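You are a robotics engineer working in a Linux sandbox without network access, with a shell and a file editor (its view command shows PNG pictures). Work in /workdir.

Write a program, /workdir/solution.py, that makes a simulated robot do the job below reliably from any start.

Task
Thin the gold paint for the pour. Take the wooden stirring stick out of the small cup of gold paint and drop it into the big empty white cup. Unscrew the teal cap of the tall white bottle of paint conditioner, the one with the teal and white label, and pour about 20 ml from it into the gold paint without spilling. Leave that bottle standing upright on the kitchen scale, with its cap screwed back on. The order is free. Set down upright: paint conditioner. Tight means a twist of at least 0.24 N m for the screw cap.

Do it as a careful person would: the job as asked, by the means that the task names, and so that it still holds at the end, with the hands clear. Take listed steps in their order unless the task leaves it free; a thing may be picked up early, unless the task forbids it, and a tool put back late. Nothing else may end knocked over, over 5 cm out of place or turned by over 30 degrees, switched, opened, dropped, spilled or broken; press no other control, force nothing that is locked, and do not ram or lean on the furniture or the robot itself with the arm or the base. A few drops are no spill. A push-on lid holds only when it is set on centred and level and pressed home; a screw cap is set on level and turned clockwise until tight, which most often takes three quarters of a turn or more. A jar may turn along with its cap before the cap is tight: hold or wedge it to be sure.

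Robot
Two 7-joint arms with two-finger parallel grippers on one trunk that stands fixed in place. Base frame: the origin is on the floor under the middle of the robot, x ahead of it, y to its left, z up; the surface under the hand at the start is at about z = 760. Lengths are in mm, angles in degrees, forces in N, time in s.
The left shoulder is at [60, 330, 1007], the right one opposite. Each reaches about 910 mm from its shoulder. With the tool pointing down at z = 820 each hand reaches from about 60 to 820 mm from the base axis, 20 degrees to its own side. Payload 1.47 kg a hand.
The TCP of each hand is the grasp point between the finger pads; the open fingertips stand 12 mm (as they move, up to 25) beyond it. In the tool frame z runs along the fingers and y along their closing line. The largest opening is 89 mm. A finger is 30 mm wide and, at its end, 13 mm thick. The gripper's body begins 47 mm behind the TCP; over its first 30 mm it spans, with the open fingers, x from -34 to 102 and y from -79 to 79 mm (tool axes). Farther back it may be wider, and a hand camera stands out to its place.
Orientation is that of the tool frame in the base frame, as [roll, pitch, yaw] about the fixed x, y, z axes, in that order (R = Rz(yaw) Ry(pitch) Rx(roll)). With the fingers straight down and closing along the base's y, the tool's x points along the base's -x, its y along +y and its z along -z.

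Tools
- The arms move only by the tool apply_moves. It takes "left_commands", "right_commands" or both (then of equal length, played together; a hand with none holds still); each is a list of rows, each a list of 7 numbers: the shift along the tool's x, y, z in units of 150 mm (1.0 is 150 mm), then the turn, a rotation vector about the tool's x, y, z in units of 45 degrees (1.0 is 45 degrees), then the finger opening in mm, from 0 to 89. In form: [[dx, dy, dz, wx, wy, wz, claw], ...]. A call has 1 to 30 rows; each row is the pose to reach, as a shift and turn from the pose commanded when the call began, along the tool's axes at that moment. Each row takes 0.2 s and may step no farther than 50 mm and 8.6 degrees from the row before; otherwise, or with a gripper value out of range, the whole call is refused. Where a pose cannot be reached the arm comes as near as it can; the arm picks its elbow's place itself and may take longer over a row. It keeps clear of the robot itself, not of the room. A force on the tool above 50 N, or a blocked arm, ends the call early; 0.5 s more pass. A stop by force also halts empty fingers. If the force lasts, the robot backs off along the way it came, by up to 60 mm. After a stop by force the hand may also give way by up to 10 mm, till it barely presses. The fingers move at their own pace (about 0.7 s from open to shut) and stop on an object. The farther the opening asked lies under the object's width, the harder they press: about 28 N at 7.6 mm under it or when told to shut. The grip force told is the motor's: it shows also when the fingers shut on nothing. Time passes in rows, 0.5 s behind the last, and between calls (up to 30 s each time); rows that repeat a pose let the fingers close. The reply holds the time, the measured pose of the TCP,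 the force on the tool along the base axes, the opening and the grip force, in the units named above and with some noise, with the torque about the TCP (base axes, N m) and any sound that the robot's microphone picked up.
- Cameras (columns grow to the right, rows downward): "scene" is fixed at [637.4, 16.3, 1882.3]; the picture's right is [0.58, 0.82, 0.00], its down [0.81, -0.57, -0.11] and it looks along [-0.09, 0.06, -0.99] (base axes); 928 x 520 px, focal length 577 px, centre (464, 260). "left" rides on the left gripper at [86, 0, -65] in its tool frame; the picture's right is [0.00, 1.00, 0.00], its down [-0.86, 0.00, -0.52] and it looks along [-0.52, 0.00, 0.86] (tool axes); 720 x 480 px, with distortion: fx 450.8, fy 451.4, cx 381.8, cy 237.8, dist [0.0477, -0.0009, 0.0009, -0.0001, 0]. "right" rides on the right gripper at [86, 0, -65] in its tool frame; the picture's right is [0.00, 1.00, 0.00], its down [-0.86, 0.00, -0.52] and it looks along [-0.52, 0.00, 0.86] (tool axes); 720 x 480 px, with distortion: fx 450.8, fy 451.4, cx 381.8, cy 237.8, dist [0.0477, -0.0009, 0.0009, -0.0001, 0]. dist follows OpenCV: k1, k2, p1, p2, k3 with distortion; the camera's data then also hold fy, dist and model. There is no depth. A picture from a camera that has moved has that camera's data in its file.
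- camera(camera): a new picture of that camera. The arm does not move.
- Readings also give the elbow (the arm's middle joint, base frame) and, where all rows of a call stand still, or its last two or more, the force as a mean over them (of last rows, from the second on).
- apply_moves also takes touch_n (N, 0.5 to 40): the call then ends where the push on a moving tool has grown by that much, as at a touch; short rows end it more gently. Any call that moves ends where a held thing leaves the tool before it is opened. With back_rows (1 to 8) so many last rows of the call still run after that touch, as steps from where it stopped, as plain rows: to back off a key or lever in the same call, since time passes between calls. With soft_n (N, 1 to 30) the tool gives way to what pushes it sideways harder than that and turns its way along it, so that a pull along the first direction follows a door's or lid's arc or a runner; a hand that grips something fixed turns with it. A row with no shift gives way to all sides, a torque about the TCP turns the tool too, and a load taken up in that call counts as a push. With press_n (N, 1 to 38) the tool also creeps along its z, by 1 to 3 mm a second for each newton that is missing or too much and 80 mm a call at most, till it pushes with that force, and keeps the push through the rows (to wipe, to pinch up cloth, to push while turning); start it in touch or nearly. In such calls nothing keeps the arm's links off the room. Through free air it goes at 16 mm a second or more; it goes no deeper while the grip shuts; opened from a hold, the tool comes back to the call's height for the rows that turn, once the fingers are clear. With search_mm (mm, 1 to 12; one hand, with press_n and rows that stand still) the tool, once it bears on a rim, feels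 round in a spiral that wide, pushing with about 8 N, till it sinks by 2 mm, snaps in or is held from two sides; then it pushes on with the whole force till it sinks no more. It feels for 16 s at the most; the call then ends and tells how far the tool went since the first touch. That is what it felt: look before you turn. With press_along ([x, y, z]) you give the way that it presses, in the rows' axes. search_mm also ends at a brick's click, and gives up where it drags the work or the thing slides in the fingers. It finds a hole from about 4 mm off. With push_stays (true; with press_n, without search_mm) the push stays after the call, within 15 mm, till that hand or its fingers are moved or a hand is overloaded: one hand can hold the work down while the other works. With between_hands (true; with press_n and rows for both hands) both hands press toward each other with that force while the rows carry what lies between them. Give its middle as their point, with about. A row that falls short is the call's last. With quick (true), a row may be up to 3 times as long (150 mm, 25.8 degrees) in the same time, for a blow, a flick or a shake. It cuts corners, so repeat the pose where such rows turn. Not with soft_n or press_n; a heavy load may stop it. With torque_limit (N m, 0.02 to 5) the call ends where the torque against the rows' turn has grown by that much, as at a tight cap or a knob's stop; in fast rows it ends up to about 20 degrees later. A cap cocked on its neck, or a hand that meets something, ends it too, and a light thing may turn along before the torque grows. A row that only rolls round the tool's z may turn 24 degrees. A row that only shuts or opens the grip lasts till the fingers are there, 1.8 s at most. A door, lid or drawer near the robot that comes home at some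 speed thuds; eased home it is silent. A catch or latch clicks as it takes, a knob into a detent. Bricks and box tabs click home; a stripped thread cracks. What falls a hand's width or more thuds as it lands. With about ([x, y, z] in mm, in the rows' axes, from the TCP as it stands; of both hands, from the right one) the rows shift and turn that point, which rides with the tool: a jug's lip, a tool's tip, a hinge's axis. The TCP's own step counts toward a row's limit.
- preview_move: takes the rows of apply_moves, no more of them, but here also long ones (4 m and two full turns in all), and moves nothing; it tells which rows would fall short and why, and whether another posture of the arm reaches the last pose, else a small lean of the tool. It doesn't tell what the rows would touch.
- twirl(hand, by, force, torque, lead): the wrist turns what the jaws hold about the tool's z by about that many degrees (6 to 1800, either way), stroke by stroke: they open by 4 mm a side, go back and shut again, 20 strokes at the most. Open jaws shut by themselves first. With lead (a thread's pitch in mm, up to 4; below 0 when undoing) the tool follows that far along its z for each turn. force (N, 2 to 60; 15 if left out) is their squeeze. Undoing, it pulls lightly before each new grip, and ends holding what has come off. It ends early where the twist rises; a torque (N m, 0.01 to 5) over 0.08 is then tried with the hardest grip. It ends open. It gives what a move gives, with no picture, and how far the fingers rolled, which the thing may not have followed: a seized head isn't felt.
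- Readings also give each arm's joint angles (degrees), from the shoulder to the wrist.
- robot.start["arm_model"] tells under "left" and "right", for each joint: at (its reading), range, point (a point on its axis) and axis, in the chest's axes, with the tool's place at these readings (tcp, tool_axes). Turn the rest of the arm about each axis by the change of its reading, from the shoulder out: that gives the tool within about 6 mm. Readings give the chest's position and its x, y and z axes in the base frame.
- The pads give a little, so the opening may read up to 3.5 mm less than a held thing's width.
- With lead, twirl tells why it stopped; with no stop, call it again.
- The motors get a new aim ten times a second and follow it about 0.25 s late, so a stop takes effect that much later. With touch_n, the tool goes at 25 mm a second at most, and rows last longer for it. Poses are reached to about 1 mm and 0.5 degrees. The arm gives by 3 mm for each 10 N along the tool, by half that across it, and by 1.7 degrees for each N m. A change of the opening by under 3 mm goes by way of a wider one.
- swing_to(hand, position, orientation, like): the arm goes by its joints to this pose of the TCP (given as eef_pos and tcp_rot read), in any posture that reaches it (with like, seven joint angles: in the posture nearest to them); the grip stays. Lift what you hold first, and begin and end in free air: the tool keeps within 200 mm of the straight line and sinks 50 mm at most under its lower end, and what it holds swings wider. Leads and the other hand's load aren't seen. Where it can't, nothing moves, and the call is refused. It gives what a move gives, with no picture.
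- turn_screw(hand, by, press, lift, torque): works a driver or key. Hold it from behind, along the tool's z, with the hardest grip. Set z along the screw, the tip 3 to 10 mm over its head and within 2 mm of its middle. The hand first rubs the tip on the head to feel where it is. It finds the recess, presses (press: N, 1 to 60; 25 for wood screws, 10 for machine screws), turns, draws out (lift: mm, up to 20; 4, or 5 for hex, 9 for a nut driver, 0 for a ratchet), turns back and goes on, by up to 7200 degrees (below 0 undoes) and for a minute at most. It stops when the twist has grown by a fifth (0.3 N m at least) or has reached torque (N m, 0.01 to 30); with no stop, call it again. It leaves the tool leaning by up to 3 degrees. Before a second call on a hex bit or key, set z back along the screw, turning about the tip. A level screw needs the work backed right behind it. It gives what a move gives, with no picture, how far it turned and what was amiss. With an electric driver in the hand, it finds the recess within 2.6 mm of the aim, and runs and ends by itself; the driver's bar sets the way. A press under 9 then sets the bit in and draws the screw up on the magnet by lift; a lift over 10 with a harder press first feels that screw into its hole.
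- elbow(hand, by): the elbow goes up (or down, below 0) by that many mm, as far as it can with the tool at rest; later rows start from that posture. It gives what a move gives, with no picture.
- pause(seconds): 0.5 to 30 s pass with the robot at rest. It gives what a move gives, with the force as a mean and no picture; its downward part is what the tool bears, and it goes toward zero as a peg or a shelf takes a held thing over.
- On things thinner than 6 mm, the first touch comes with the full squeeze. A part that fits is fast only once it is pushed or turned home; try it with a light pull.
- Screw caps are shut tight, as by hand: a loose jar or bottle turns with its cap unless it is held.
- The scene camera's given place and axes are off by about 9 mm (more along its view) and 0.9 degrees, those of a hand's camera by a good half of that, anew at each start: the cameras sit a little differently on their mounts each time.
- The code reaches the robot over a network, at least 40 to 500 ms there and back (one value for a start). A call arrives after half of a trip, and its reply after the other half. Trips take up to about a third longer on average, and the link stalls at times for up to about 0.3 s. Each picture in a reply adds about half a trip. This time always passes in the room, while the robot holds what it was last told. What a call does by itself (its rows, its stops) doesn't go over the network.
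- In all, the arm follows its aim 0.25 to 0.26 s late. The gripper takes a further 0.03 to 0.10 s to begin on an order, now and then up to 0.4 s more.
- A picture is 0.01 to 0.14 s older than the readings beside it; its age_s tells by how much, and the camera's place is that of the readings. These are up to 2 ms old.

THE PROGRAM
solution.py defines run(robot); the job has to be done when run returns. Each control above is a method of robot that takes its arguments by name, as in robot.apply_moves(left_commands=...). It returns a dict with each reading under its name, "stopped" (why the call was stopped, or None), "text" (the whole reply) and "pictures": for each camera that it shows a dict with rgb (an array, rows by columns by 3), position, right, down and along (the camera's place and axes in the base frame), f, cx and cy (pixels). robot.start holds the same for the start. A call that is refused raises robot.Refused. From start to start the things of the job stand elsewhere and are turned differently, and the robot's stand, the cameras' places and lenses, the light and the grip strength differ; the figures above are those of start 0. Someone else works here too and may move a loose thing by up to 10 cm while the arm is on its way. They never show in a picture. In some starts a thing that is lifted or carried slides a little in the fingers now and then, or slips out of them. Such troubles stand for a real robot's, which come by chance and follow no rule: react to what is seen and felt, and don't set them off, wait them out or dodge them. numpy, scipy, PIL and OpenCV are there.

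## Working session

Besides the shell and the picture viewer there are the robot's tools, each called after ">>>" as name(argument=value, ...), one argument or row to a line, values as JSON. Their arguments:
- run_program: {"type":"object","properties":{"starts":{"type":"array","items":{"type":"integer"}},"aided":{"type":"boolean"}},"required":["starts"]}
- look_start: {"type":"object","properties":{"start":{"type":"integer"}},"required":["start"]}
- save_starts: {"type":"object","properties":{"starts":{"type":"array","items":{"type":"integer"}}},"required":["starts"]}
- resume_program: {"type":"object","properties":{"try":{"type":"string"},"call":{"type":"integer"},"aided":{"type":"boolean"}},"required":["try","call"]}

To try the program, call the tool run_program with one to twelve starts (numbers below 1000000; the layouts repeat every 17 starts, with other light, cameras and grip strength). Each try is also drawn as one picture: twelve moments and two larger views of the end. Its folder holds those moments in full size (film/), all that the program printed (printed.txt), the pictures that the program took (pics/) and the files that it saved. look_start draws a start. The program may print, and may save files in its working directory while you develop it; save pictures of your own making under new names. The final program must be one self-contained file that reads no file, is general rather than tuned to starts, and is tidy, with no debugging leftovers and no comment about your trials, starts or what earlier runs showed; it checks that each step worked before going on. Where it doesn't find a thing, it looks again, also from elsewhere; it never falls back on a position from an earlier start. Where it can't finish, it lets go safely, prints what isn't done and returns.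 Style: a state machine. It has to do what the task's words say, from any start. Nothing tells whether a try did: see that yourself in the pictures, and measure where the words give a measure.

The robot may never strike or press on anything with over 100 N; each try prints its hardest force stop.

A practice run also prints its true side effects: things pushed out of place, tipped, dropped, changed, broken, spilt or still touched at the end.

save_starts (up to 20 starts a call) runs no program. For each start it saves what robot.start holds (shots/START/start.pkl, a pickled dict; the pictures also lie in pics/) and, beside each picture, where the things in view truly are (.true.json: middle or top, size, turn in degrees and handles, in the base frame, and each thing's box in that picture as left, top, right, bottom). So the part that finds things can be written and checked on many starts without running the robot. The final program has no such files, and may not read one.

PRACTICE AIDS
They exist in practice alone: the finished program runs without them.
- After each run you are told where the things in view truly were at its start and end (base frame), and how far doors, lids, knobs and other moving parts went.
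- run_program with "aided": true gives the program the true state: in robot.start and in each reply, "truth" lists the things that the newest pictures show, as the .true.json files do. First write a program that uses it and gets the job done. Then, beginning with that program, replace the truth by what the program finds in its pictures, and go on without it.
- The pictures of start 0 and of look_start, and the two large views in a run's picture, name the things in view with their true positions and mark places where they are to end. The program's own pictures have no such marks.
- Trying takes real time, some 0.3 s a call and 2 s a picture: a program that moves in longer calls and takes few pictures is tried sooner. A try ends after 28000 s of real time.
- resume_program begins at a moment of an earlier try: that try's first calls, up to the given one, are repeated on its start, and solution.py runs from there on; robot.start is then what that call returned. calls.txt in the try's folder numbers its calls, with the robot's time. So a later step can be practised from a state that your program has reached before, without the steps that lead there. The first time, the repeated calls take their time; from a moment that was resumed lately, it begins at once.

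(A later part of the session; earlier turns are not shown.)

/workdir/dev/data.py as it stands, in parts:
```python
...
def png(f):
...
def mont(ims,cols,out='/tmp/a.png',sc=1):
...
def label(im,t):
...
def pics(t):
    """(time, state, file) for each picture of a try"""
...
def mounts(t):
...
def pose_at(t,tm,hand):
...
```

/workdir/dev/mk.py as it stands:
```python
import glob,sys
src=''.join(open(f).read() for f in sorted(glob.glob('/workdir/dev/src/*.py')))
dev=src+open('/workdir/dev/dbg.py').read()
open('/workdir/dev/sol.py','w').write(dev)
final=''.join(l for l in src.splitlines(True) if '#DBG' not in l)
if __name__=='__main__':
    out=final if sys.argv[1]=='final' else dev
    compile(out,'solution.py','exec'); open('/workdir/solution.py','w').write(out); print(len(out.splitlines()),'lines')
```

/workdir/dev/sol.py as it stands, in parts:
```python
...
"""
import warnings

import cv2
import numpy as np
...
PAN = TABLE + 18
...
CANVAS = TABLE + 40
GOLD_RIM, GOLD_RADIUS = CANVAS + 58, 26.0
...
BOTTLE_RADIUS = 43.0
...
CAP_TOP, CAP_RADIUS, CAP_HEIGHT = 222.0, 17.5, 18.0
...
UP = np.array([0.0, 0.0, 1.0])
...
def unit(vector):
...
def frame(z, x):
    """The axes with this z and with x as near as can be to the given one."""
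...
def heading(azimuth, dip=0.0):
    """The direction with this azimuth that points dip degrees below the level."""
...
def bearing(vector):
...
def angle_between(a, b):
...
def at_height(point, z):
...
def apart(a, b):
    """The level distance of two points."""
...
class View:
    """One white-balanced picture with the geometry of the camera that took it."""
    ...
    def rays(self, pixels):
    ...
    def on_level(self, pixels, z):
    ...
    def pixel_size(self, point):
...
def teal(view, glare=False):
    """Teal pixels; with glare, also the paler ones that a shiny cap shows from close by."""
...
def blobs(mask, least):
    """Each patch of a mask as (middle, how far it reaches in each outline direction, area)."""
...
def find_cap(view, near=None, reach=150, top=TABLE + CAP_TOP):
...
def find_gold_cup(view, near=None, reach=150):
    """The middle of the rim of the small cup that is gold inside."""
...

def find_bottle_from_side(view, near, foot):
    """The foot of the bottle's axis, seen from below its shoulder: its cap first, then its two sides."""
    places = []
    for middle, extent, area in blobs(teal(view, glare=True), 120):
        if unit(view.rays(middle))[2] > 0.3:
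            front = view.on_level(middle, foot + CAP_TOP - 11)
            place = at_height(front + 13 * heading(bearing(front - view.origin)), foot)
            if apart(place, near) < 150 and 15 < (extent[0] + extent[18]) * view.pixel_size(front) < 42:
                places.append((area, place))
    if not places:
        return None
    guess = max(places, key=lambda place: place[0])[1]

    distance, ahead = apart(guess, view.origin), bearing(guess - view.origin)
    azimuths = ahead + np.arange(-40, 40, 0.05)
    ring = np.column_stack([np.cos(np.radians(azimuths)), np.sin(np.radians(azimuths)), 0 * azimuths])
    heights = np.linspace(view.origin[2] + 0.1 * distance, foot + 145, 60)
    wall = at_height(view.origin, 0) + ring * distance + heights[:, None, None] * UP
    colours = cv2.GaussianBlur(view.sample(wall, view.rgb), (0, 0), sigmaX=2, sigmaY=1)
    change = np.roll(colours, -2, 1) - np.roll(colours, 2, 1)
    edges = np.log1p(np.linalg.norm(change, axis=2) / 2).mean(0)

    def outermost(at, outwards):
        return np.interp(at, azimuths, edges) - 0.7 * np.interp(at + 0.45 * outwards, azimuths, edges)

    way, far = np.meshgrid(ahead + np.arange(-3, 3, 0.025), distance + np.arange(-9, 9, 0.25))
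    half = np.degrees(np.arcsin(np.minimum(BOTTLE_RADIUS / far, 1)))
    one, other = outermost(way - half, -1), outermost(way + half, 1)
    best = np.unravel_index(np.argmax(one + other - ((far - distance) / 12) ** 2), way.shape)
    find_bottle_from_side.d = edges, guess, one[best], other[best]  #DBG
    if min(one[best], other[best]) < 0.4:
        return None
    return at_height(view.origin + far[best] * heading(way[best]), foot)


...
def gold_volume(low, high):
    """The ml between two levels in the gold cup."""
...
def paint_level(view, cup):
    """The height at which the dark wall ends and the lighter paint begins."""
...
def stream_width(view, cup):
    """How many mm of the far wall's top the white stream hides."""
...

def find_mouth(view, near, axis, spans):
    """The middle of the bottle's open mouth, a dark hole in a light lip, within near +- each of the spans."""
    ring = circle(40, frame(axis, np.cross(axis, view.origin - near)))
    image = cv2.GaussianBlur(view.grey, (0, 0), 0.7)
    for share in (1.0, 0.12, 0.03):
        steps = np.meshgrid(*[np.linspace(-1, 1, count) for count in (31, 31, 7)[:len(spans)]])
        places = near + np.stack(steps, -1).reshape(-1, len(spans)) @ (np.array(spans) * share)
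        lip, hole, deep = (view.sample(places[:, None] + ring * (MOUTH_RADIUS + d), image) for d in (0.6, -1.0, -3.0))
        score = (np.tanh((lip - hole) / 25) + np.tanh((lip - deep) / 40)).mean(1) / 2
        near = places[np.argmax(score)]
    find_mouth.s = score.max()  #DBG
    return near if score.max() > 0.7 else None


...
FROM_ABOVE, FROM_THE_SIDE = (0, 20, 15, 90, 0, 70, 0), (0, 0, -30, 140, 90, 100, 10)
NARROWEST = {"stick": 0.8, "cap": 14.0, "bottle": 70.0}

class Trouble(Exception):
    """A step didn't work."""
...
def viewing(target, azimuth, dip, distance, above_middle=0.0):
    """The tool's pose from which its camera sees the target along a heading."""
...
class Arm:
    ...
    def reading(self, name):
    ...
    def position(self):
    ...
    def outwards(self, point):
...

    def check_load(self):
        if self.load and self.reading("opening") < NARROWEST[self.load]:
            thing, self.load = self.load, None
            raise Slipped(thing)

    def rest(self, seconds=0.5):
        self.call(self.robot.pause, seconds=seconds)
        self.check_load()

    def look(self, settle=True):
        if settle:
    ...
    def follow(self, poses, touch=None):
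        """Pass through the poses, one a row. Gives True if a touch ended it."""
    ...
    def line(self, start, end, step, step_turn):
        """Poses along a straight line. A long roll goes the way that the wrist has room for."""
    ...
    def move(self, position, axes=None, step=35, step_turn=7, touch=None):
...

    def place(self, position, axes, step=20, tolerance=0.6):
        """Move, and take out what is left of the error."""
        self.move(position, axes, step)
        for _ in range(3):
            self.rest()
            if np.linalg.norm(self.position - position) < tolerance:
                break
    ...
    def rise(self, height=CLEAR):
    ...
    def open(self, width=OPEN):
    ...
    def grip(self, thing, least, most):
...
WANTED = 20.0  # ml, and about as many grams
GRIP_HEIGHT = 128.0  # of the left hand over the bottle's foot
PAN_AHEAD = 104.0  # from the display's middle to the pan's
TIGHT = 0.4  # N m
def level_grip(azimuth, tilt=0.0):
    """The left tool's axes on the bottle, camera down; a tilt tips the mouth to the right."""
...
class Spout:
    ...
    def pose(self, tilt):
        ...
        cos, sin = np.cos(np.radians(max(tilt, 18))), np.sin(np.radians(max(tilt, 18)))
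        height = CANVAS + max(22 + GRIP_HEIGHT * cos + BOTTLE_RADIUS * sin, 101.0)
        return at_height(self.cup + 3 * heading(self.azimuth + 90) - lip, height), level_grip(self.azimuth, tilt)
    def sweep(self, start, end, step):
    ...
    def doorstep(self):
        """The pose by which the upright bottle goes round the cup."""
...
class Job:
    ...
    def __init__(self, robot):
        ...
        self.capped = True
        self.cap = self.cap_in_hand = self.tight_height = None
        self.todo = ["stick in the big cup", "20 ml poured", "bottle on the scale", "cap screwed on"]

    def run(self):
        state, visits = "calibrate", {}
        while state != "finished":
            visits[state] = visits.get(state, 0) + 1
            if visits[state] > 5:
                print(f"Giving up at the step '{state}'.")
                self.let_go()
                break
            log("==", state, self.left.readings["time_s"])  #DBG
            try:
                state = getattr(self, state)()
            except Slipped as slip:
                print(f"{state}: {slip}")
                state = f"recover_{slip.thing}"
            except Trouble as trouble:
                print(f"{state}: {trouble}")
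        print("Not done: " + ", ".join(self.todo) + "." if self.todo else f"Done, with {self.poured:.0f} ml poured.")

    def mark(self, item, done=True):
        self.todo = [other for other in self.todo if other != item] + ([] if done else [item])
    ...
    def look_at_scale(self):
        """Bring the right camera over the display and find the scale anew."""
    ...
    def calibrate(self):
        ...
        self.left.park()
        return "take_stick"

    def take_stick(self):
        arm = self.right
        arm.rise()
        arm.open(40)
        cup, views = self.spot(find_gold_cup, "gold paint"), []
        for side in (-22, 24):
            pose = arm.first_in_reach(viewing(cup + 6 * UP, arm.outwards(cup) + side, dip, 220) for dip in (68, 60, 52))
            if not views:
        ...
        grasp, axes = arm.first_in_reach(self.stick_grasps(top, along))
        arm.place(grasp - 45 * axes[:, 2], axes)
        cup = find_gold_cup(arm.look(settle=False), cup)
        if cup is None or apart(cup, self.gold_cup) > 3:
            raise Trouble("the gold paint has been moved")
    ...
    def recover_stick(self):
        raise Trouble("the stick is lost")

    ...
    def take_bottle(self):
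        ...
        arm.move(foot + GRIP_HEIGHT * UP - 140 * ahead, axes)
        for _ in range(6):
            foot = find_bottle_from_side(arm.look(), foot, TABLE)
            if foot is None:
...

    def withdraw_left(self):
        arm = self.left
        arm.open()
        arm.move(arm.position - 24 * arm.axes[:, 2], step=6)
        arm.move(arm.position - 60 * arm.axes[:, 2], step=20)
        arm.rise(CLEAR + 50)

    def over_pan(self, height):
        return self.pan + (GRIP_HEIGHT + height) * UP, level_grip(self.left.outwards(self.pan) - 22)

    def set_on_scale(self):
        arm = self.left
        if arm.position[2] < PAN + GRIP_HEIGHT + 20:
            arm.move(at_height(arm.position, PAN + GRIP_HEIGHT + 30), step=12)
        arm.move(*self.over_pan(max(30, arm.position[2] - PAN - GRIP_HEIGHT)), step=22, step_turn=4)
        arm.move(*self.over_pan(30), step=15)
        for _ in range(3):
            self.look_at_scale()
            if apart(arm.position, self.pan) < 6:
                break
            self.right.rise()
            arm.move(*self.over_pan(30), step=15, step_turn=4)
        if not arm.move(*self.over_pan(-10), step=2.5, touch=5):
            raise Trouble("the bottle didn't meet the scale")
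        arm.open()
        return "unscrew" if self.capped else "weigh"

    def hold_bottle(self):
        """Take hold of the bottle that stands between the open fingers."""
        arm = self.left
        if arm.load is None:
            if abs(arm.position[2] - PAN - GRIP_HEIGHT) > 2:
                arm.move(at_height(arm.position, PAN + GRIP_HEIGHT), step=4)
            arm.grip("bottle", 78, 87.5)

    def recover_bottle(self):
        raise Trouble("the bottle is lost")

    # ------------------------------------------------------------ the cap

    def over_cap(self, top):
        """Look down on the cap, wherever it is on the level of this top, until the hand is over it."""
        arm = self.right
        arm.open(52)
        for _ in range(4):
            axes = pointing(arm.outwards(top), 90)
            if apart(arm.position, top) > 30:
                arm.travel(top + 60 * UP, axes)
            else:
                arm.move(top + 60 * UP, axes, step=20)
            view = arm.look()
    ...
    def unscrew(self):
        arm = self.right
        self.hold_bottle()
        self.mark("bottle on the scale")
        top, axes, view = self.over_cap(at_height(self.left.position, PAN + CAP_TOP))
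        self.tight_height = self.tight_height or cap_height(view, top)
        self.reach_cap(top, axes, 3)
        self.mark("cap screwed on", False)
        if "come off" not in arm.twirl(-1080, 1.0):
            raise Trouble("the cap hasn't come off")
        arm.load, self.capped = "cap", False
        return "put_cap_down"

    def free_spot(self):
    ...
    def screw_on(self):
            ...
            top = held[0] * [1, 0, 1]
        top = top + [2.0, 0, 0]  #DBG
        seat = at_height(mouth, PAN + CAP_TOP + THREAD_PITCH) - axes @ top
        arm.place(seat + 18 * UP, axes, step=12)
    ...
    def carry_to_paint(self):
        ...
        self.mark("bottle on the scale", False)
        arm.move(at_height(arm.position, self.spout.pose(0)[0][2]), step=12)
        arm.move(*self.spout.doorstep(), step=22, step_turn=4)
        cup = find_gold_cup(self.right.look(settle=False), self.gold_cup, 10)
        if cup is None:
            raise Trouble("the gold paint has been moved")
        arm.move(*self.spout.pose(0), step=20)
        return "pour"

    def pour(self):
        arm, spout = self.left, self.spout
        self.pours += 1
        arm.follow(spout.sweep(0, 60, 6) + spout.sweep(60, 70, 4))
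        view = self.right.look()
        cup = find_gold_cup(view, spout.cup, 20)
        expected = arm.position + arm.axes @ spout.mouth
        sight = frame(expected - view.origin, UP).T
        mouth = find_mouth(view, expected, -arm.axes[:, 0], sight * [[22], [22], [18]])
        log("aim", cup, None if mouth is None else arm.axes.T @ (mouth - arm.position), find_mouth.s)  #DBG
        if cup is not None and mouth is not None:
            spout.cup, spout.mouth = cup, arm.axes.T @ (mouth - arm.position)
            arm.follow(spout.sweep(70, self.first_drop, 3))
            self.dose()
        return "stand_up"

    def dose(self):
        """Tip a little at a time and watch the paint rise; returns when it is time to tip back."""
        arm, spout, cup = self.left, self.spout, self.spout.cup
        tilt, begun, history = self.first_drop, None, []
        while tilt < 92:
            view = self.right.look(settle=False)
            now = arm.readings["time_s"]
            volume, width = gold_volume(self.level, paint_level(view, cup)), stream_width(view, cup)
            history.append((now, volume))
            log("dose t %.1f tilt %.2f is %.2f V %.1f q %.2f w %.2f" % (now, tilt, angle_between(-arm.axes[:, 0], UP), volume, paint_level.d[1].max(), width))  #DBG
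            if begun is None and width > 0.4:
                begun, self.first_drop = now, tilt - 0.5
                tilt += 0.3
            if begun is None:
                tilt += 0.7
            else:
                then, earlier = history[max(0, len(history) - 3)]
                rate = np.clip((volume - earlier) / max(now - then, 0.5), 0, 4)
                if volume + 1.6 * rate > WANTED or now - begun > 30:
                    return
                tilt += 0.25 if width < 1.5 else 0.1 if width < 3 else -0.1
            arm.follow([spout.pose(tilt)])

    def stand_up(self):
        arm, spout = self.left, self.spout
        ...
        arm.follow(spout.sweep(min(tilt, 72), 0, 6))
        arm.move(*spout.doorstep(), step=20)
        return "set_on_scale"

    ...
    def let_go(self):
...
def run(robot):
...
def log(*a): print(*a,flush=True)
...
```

```bash
cd /workdir/dev && cat > t8.py <<'E'
from data import *
import mk, sol
from sol import *
ims=[]
for s in (1,2,13,14):
    t=f'011_start{s}'; P=pics(t); M=mounts(t); mouth=np.array([-91.,0,0]); cup=None; o=[]
    Q=[p for p in P if p[1] in('pour','stand_up')]
    for i,(tm,st,f) in enumerate(Q):
        v=View(png(f),M['right']); p,R=pose_at(t,tm,'left')
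        t0=time.process_time()
        cup0=find_gold_cup(v) if cup is None else cup0
        cup=find_gold_cup(v,cup0,20)
        exp=p+R@mouth; sight=frame(exp-v.origin,UP).T
        m=find_mouth(v,exp,-R[:,0],sight*[[22],[22],[18]])
        print(s,tm,None if cup is None else cup-cup0,None if m is None else R.T@(m-p),'%.2f %.2f'%(find_mouth.s,time.process_time()-t0), None if m is None else m-cup0)
        if cup is None: cup=cup0
        if i in(0,len(Q)-9,len(Q)-5,len(Q)-2,len(Q)-1): ims.append(label(v.rgb[20:330,250:520],f'{s} {tm}'))
mont(ims,10,sc=0.68)
E
python3 t8.py | awk 'NR%2==1'
```

```text
1 266.8 [0. 0. 0.] [-94.9   1.1  -0.5] 0.99 0.83 [ 4.5  4.1 82.4]
1 271.6 [-0.  -0.1  0. ] [-98.2   4.9   0.9] 0.98 0.33 [ 2.6  3.1 65.1]
1 274.3 [-0. -0.  0.] [-98.    5.3   0.7] 0.98 0.36 [ 2.6  3.1 63.4]
1 277.1 [0.  0.1 0. ] [-97.9   5.3   0.7] 0.98 0.43 [ 1.9  2.9 61.3]
1 279.9 [-0. -0.  0.] [-100.5    6.4    1.2] 0.88 0.31 [ 1.6  0.6 60.3]
1 282.6 [-0.  -0.1  0. ] [-100.     7.4    0.9] 0.82 0.34 [ 1.9  1.  60.4]
1 285.4 [-0.  -0.1  0. ] [-98.    5.2   0.8] 0.80 0.30 [ 1.7  2.  57.7]
1 288.1 [-0. -0.  0.] [-100.9    7.7    1.1] 0.82 0.29 [ 2.1 -0.4 60.3]
2 236.2 [0. 0. 0.] [-93.7   2.9  -1.8] 0.99 0.32 [ 3.7  8.2 82.8]
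2 239.4 [-0.   0.1  0. ] [-91.8   4.   -1.2] 0.98 0.33 [ 3.6  5.  63.1]
2 241.9 [-0.  0.  0.] [-95.3   6.1  -1.2] 0.98 0.32 [ 2.1  3.  63.4]
2 244.4 [-0.   0.1  0. ] [-91.7   3.9  -1.3] 0.93 0.38 [ 3.3  5.7 58.8]
2 246.6 [-0.1 -0.   0. ] [-95.9   7.   -0.9] 0.87 0.32 [ 1.6  1.9 61.5]
2 248.8 [-0.1 -0.1  0. ] [-95.5   6.9  -1.2] 0.85 0.33 [ 1.5  1.8 61.7]
2 250.9 [-0.1 -0.1  0. ] [-96.1   7.2  -0.7] 0.78 0.32 [ 1.6  0.4 60.6]
2 253.3 [-0.  0.  0.] [-96.2   7.   -0.8] 0.79 0.31 [ 0.5  1.2 60. ]
2 255.5 [-0.  -0.1  0. ] [-96.2   7.6  -0.9] 0.79 0.32 [ 1.2  1.  59.9]
2 257.9 [-0. -0.  0.] [-91.5   4.   -1.2] 0.76 0.33 [ 3.3  5.1 56.9]
2 260.1 [-0.1 -0.1  0. ] [-96.2   7.7  -1. ] 0.83 0.34 [ 1.   1.  60.7]
13 240.4 [0. 0. 0.] [-97.9   3.7   0.1] 0.98 0.32 [ 2.6  4.1 83.6]
13 243.9 [-0. -0.  0.] [-97.6   6.   -0. ] 0.98 0.37 [ 3.2  5.5 66.3]
13 246.6 [ 0.1 -0.   0. ] [-99.    8.1   0. ] 0.98 0.29 [ 2.4  4.3 65.8]
13 249.2 [-0. -0.  0.] [-97.2   6.4  -0.1] 0.97 0.36 [ 3.6  5.4 61.7]
13 252.6 [-0.1 -0.   0. ] [-97.    6.6  -0.1] 0.88 0.32 [ 3.1  5.  60.3]
13 255.3 [0.1 0.  0. ] [-97.2   6.3   0.3] 0.84 0.28 [ 2.2  5.6 59.8]
13 257.9 [0. 0. 0.] [-99.8   8.9  -0.1] 0.83 0.43 [ 2.1  2.1 61.8]
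13 260.6 [0.1 0.1 0. ] [-100.1    8.8    0.1] 0.80 0.30 [ 0.8  1.6 62.3]
14 238.7 [0. 0. 0.] [-95.8   2.6   4.4] 0.99 0.37 [ 8.   1.4 83.8]
14 241.8 [-0.  -0.1  0. ] [-98.    5.7   5. ] 0.98 0.36 [ 2.4  3.5 65.9]
14 243.7 [ 0.1 -0.   0. ] [-97.8   6.    5. ] 0.98 0.35 [ 2.1  3.5 64.5]
14 245.6 [-0.  -0.1  0. ] [-100.     7.6    4.7] 0.98 0.31 [ 2.5  2.2 64.3]
14 247.4 [-0.1 -0.   0. ] [-100.4    7.6    4.6] 0.88 0.48 [ 1.4  2.5 60.7]
14 249.3 [-0.1 -0.   0. ] [-100.5    7.7    4.5] 0.85 0.42 [ 0.9  0.9 61.9]
14 251.3 [-0.  0.  0.] [-101.     8.8    4.5] 0.86 0.40 [ 0.5 -0.2 61.3]
14 253.5 [-0.1 -0.   0. ] [-100.9    8.6    4.4] 0.79 0.49 [-0.2  0.3 60.5]
14 256.7 [-0.  -0.1  0. ] [-98.1   4.1   4.7] 0.90 0.37 [ 4.4  8.2 79.4]
```

View /tmp/a.png

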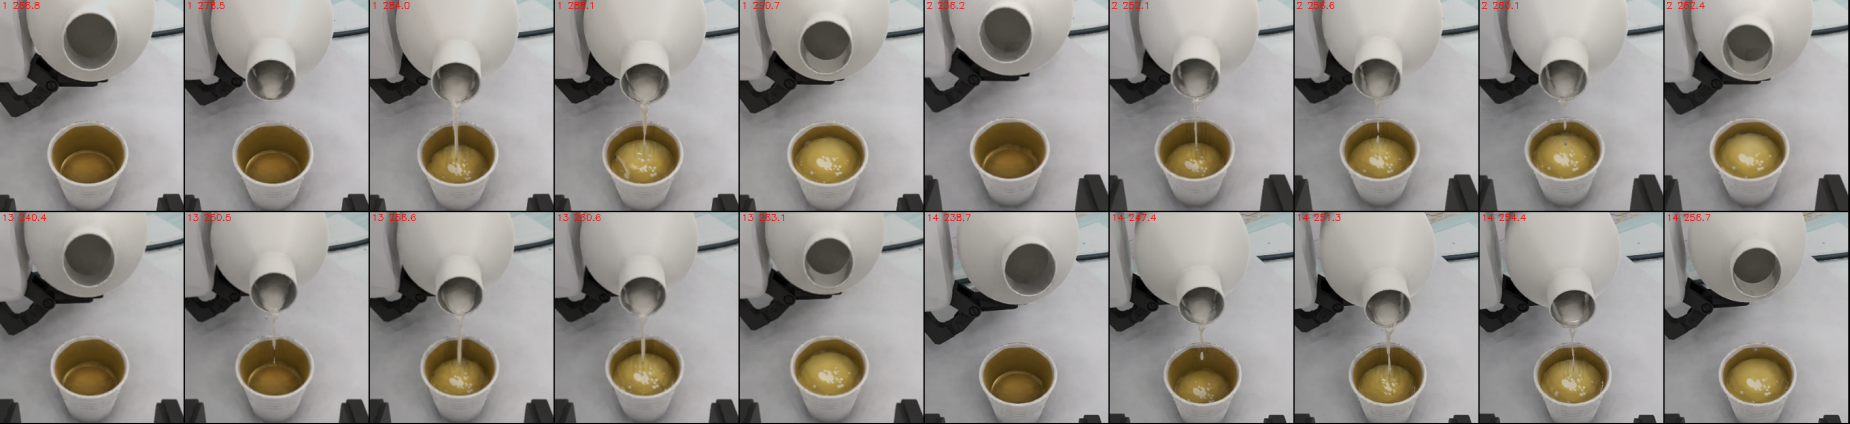

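```bash
cd /workdir/dev && python3 - <<'E'
p='src/b_vision.py'; s=open(p).read()
a=s.index("def find_bottle_from_side("); b=s.index("    distance, ahead = apart(guess")
s=s[:a]+'''def find_cap_from_below(view, near):
    """The foot of the capped bottle, roughly, from its cap as seen from below its shoulder."""
    places = []
    for middle, extent, area in blobs(teal(view, glare=True), 120):
        if unit(view.rays(middle))[2] > 0.3:
            front = view.on_level(middle, near[2] + CAP_TOP - 11)
            place = at_height(front + 13 * heading(bearing(front - view.origin)), near[2])
            if apart(place, near) < 150 and 15 < (extent[0] + extent[18]) * view.pixel_size(front) < 42:
                places.append((area, place))
    return max(places, key=lambda place: place[0])[1] if places else None


def find_bottle_sides(view, guess):
    """The foot of the bottle's axis, from its two upright edges, within a few mm of a guess."""
'''+s[b:]
s=s.replace("foot + 145, 60)","guess[2] + 135, 60)").replace("heading(way[best]), foot)","heading(way[best]), guess[2])").replace("find_bottle_from_side.d","find_bottle_sides.d")
s=s.replace("distance + np.arange(-9, 9, 0.25)","distance + np.arange(-12, 12, 0.25)")
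open(p,'w').write(s)

p='src/c_arm.py'; s=open(p).read()
s=s.replace('"cap": 14.0, "bottle": 70.0','"cap": 30.0, "bottle": 81.0')
s=s.replace('''            self.check_load()
            if reply["stopped"]:
                if touch:''','''            self.check_load("left the tool" in str(reply["stopped"]))
            if reply["stopped"]:
                if touch:''')
s=s.replace('''    def check_load(self):
        if self.load and self.reading("opening") < NARROWEST[self.load]:''','''    def check_load(self, gone=False):
        if self.load and (gone or self.reading("opening") < NARROWEST[self.load]):''')
s=s.replace('''    def place(self''','''    def carry(self, position, axes=None, step=20):
        """Move the bottle in short legs, and feel after each that it still hangs in the fingers."""
        poses = self.line((self.position, self.axes), (position, self.axes if axes is None else axes), step, 4)
        for leg in np.array_split(np.arange(len(poses)), np.ceil(len(poses) / 4)):
            self.follow([poses[row] for row in leg])
            if self.reading("force")[2] > -2.5:
                self.rest()
                self.check_load(self.reading("force")[2] > -2.5)

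    def place(self''')
open(p,'w').write(s)

p='src/d_job.py'; s=open(p).read()
a=s.index("    def run(self):"); b=s.index("    def mark(")
s=s[:a]+'''    def run(self):
        state, failures = "calibrate", Counter()
        for _ in range(70):
            if state == "finished" or failures[state] >= 5:
                break
            log("==", state, self.left.readings["time_s"])  #DBG
            try:
                state = getattr(self, state)()
            except Trouble as trouble:
                print(f"{state}: {trouble}")
                failures[state] += 1
                if isinstance(trouble, Slipped):
                    state = f"recover_{trouble.thing}"
        if state != "finished":
            print(f"Giving up at the step '{state}'.")
            self.let_go()
        print("Not done: " + ", ".join(self.todo) + "." if self.todo else f"Done, with {self.poured:.0f} ml poured.")

'''+s[b:]
s=s.replace('''        arm.rise()
        arm.open(40)
        cup, views''','''        arm.open()
        if arm.position[2] < GOLD_RIM + 90:
            arm.move(arm.position - 45 * arm.axes[:, 2], step=15)
        arm.rise()
        cup, views''')
s=s.replace("viewing(cup + 6 * UP, arm.outwards(cup) + side, dip, 220)","viewing(cup + 6 * UP, arm.outwards(cup) + side, dip, 220, 4)")
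s=s.replace('''        arm.place(grasp - 45 * axes[:, 2], axes)
        cup = find_gold_cup(arm.look(settle=False), cup)
''','''        arm.claw = 40.0
        arm.place(grasp - 45 * axes[:, 2], axes)
        cup = find_gold_cup(arm.look(settle=False), cup)
''')
s=s.replace('''        raise Trouble("the stick is lost")''','''        return "take_stick"''')
a=s.index("        for _ in range(6):\n            foot = find_bottle_from_side"); b=s.index("    def withdraw_left")
s=s[:a]+'''        self.close_in(foot, axes, by_cap=True)
        return "set_on_scale"

    def close_in(self, foot, axes, by_cap):
        """Look at the bottle from in front of it, go in and grip it."""
        arm, ahead = self.left, axes[:, 2]
        for _ in range(6):
            view = arm.look()
            foot = find_cap_from_below(view, foot) if by_cap else foot
            foot = None if foot is None else find_bottle_sides(view, foot)
            if foot is None:
                raise Trouble("the bottle isn't where it was seen")
            offset = axes.T @ (foot + GRIP_HEIGHT * UP - arm.position)
            log("bottle", foot, offset)  #DBG
            if abs(offset[1]) < 4 and 60 < offset[2] < 80:
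                break
            arm.move(foot + GRIP_HEIGHT * UP - (70 if abs(offset[1]) < 35 else 130) * ahead, axes, step=25)
        else:
            raise Trouble("the bottle doesn't stay in place")
        grasp = foot + GRIP_HEIGHT * UP + GRIP_DEPTH * ahead
        arm.move(grasp - 47 * ahead, axes, step=12)
        arm.place(grasp - 32 * ahead, axes, step=8, tolerance=0.8)
        if arm.move(grasp, axes, step=3, touch=3) and apart(arm.position, grasp) > 4:
            raise Trouble("a finger met the bottle")
        arm.grip("bottle", 81, 87.5)

'''+s[b:]
a=s.index("    def over_pan("); b=s.index("    # ------------------------------------------------------------ the cap")
s=s[:a]+'''    def set_on_scale(self):
        arm = self.left
        height = max(arm.position[2], PAN + GRIP_HEIGHT + 30)
        if height > arm.position[2] + 5:
            arm.carry(at_height(arm.position, height), step=12)
        for _ in range(4):
            self.right.rise()
            arm.carry(at_height(self.pan, height), level_grip(arm.outwards(self.pan) - 22))
            self.look_at_scale()
            if apart(arm.position, self.pan) < 6:
                break
        else:
            raise Trouble("the scale doesn't stay in place")
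        if not arm.move(at_height(arm.position, PAN + GRIP_HEIGHT - 10), step=3, touch=5):
            raise Trouble("the bottle didn't meet the scale")
        log("set down", arm.position, arm.reading("opening"))  #DBG
        arm.open()
        self.bottle = arm.position - GRIP_DEPTH * arm.axes[:, 2]
        return "unscrew" if self.capped else "weigh"

    def hold_bottle(self):
        """Take hold of the bottle that stands on the scale between the open fingers."""
        arm = self.left
        if arm.load is None:
            deeper = np.clip((self.bottle - arm.position) @ arm.axes[:, 2] + GRIP_DEPTH, 0, 10)
            grasp = at_height(arm.position + deeper * arm.axes[:, 2], PAN + GRIP_HEIGHT)
            log("hold", grasp - arm.position)  #DBG
            if np.linalg.norm(grasp - arm.position) > 2:
                arm.move(grasp, step=2, touch=3)
            arm.grip("bottle", 81, 87.5)
            self.mark("bottle on the scale")

    def recover_bottle(self):
        """The bottle has slid down between the fingers and stands under them: take it afresh."""
        arm = self.left
        if self.fallen is None:
            if angle_between(arm.axes[:, 0], -UP) > 25:
                raise Trouble("the bottle has fallen while tipped")
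            on_canvas = arm.reading("opening") > 70 and arm.position[2] > CANVAS + GRIP_HEIGHT + 15
            self.fallen = at_height(arm.position, CANVAS if on_canvas else PAN), level_grip(bearing(arm.axes[:, 2]))
        foot, axes = self.fallen
        self.right.rise()
        arm.open()
        arm.rest(1.0)
        arm.move(at_height(foot - 70 * axes[:, 2], arm.position[2]), axes, step=8)
        if arm.move(at_height(arm.position, foot[2] + GRIP_HEIGHT), axes, step=8, touch=4):
            raise Trouble("the hand met something beside the bottle")
        self.close_in(foot, axes, by_cap=False)
        self.fallen = None
        arm.carry(at_height(arm.position, CARRY), step=13)
        return "set_on_scale"

'''+s[b:]
s=s.replace('''        self.hold_bottle()
        self.mark("bottle on the scale")
        top, axes, view = self.over_cap(at_height(self.left.position, PAN + CAP_TOP))
''','''        top, axes, view = self.over_cap(at_height(self.left.position, PAN + CAP_TOP))
        self.bottle = top
        self.hold_bottle()
        arm.rest()
        view = arm.look(settle=False)
        self.bottle = top = find_cap(view, top, 20, top[2])
        if top is None:
            raise Trouble("the cap isn't on the bottle")
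''').replace('''        arm.rest()
        view = arm.look(settle=False)
        self.bottle = top = find_cap(view, top, 20, top[2])
        if top is None:
            raise Trouble("the cap isn't on the bottle")
''','''        view = arm.look(settle=False)
        top = find_cap(view, top, 20, top[2])
        if top is None:
            raise Trouble("the cap isn't on the bottle")
        self.bottle = top
''')
s=s.replace('''        top = top + [2.0, 0, 0]  #DBG\n''','')
s=s.replace('''        arm.move(at_height(arm.position, self.spout.pose(0)[0][2]), step=12)
        arm.move(*self.spout.doorstep(), step=22, step_turn=4)
''','''        arm.carry(at_height(arm.position, CARRY), step=14)
        arm.carry(*self.spout.doorstep())
''')
s=s.replace('''        arm.move(*self.spout.pose(0), step=20)
''','''        arm.carry(*self.spout.pose(0))
''')
s=s.replace('''        arm.move(*spout.doorstep(), step=20)
''','''        arm.carry(*spout.doorstep())
''')
s=s.replace('''        height = CANVAS + max(22 + GRIP_HEIGHT * cos + BOTTLE_RADIUS * sin, 101.0)''','''        height = CANVAS + max(CLEARANCE + GRIP_HEIGHT * cos + BOTTLE_RADIUS * sin, 101.0)''')
s=s.replace('''PAN_AHEAD =''','''GRIP_DEPTH = 1.5  # of the left TCP beyond the bottle's axis
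CLEARANCE = 26.0  # of the bottle over the canvas
CARRY = CANVAS + CLEARANCE + 135
PAN_AHEAD =''',1)
s=s.replace('''        self.cap = self.cap_in_hand''','''        self.bottle = self.fallen = None
        self.cap = self.cap_in_hand''')
a=s.index("    def pour(self):"); b=s.index("    def stand_up(")
s=s[:a]+'''    def pour(self):
        arm, spout = self.left, self.spout
        try:
            arm.follow(spout.sweep(0, 60, 6) + spout.sweep(60, 70, 4))
            self.aim(self.right.look(), (22, 22, 18))
            log("aim", spout.cup, spout.mouth, find_mouth.s)  #DBG
            arm.follow(spout.sweep(70, self.first_drop, 3))
            self.pours += 1
            self.dose()
        except Slipped:
            raise
        except Trouble as trouble:
            print(f"pour: {trouble}")
        return "stand_up"

    def aim(self, view, spans):
        """Find the cup and the bottle's mouth, and let the spout follow where they have moved."""
        arm, spout = self.left, self.spout
        expected = arm.position + arm.axes @ spout.mouth
        ways = frame(expected - view.origin, UP).T[:len(spans)] * np.array(spans)[:, None]
        cup, mouth = find_gold_cup(view, spout.cup, 20), find_mouth(view, expected, -arm.axes[:, 0], ways, 0.6)
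        if cup is None or mouth is None:
            raise Trouble("the cup and the bottle's mouth aren't both in sight")
        if apart(cup, spout.cup) > 1:
            spout.cup = cup
        if len(spans) == 3 or apart(mouth, expected) > 3:
            spout.mouth = arm.axes.T @ (mouth - arm.position)

    def dose(self):
        """Tip a little at a time and watch the paint rise; returns when it is time to tip back."""
        arm, spout = self.left, self.spout
        tilt, begun, history = self.first_drop, None, []
        while tilt < 92:
            view = self.right.look(settle=False)
            self.aim(view, (14, 14))
            now = arm.readings["time_s"]
            volume, width = gold_volume(self.level, paint_level(view, spout.cup)), stream_width(view, spout.cup)
            history.append((now, volume))
            log("dose t %.1f tilt %.2f is %.2f V %.1f q %.2f w %.2f" % (now, tilt, angle_between(-arm.axes[:, 0], UP), volume, paint_level.d[1].max(), width), spout.mouth, round(find_mouth.s, 2))  #DBG
            if begun is None and width > 0.4:
                begun, self.first_drop = now, tilt - 0.5
                tilt += 0.3
            if begun is None:
                tilt += 0.7
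            else:
                then, earlier = history[max(0, len(history) - 3)]
                rate = np.clip((volume - earlier) / max(now - then, 0.5), 0, 4)
                if volume + 1.6 * rate > WANTED - 1.5 or now - begun > 30:
                    return
                tilt += 0.25 if width < 1.5 else 0.1 if width < 3 else -0.1
            arm.follow([spout.pose(tilt)])

'''+s[b:]
open(p,'w').write(s)
p='src/b_vision.py'; s=open(p).read()
s=s.replace("def find_mouth(view, near, axis, spans):","def find_mouth(view, near, axis, spans, least=0.7):").replace("return near if score.max() > 0.7 else None","return near if score.max() > least else None")
open(p,'w').write(s)
p='src/a_head.py'; s=open(p).read()
s=s.replace("import warnings\n","import warnings\nfrom collections import Counter\n")
open(p,'w').write(s)
E
cat > t8.py <<'E'
from data import *
import mk, sol
from sol import *
for s in (1,2,13,14):
    t=f'011_start{s}'; P=pics(t); M=mounts(t); mouth=np.array([-91.,0,0]); cup=None; o=[]
    Q=[p for p in P if p[1] in('pour',)]
    for i,(tm,st,f) in enumerate(Q):
        v=View(png(f),M['right']); p,R=pose_at(t,tm,'left')
        t0=time.process_time()
        exp=p+R@mouth; sp=(22,22,18) if i==0 else (14,14); sight=frame(exp-v.origin,UP).T[:len(sp)]*np.array(sp)[:,None]
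        m=find_mouth(v,exp,-R[:,0],sight,0.6)
        if i==0: mouth=R.T@(m-p)
        o.append('%.2f/%.1f'%(find_mouth.s,apart(m,exp)))
    print(s,' '.join(o),time.process_time()-t0)
    for tm,st,f in P:
        if 'left' in f and st=='take_bottle':
            v=View(png(f),M['left']); p,R=pose_at(t,tm,'left'); g=find_cap_from_below(v,at_height(p+100*R[:,2],760)); b=find_bottle_sides(v,g)
            print('  ',g,b,[find_bottle_sides(v,b+d*R[:,2]+[0,0,z]+2*R[:,1])[:2]-b[:2] for d,z in((-9,18),(9,18),(0,40),(0,-18))])
E
python3 t8.py; python3 mk.py dev
```

```text
1 0.99/3.3 0.98/1.4 0.98/1.4 0.97/1.4 0.97/1.4 0.97/1.4 0.97/1.4 0.92/1.6 0.84/1.4 0.79/1.8 0.77/1.8 0.80/1.5 0.76/1.4 0.78/1.7 0.78/1.6 0.025946310999999778
   [375.9 361.7 760. ] [375.8 360.4 760. ] [array([-15.3,  13.7]), array([ 0.3, -0.2]), array([-0.1,  0.4]), array([-1.6,  1.4])]
   [373.3 365.1 760. ] [374.2 362.4 760. ] [array([ 0.1, -0. ]), array([ 0., -0.]), array([ 0.1, -0.3]), array([ 0.1, -0.3])]
2 0.99/2.3 0.98/1.1 0.98/1.3 0.98/1.4 0.98/1.2 0.98/1.3 0.94/1.5 0.90/1.3 0.86/1.5 0.81/1.5 0.84/1.4 0.82/1.6 0.76/1.6 0.80/1.5 0.77/1.4 0.76/1.5 0.75/1.6 0.80/1.5 0.76/1.6 0.74/1.6 0.82/1.5 0.03125212899999941
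   [430.4 344.9 760. ] [428.2 349.1 760. ] [array([ 0.6, -0.6]), array([ 0.8, -1. ]), array([ 0.8, -1. ]), array([-0.4,  0.6])]
   [428.1 350.  760. ] [428.3 349.  760. ] [array([ 0. , -0.2]), array([ 4.5, -4.7]), array([-0. , -0.2]), array([ 0.1, -0.1])]
13 0.98/5.2 0.98/1.5 0.98/1.4 0.98/1.4 0.97/1.9 0.97/1.6 0.97/1.7 0.87/1.6 0.88/1.9 0.86/1.7 0.84/1.7 0.81/1.9 0.82/2.1 0.75/1.7 0.78/1.9 0.02733827300000069
   [378.1 169.9 760. ] [377.1 171.4 760. ] [array([ 0.1, -0.2]), array([-0.1, -0.7]), array([ 0. , -0.5]), array([-0.1, -0.2])]
   [378.7 173.5 760. ] [377.5 172.5 760. ] [array([0. , 0.2]), array([-0., -0.]), array([ 0. , -0.3]), array([-0.3, -0.5])]
14 0.99/5.7 0.98/0.8 0.97/1.1 0.97/1.0 0.98/1.2 0.97/1.3 0.97/1.1 0.85/1.1 0.85/0.9 0.83/1.0 0.81/0.9 0.78/1.3 0.81/1.2 0.78/1.3 0.72/1.3 0.80/1.2 0.03608054800000016
   [443.3 418.4 760. ] [440.8 421.8 760. ] [array([-0.6,  0.9]), array([-0.1,  0.1]), array([-0.2,  0.3]), array([ 0.2, -0.3])]
   [441.7 421.5 760. ] [440.1 423.1 760. ] [array([-0.,  0.]), array([ 0.1, -0.2]), array([ 0.2, -0.4]), array([ 0.1, -0.5])]
1381 lines
```

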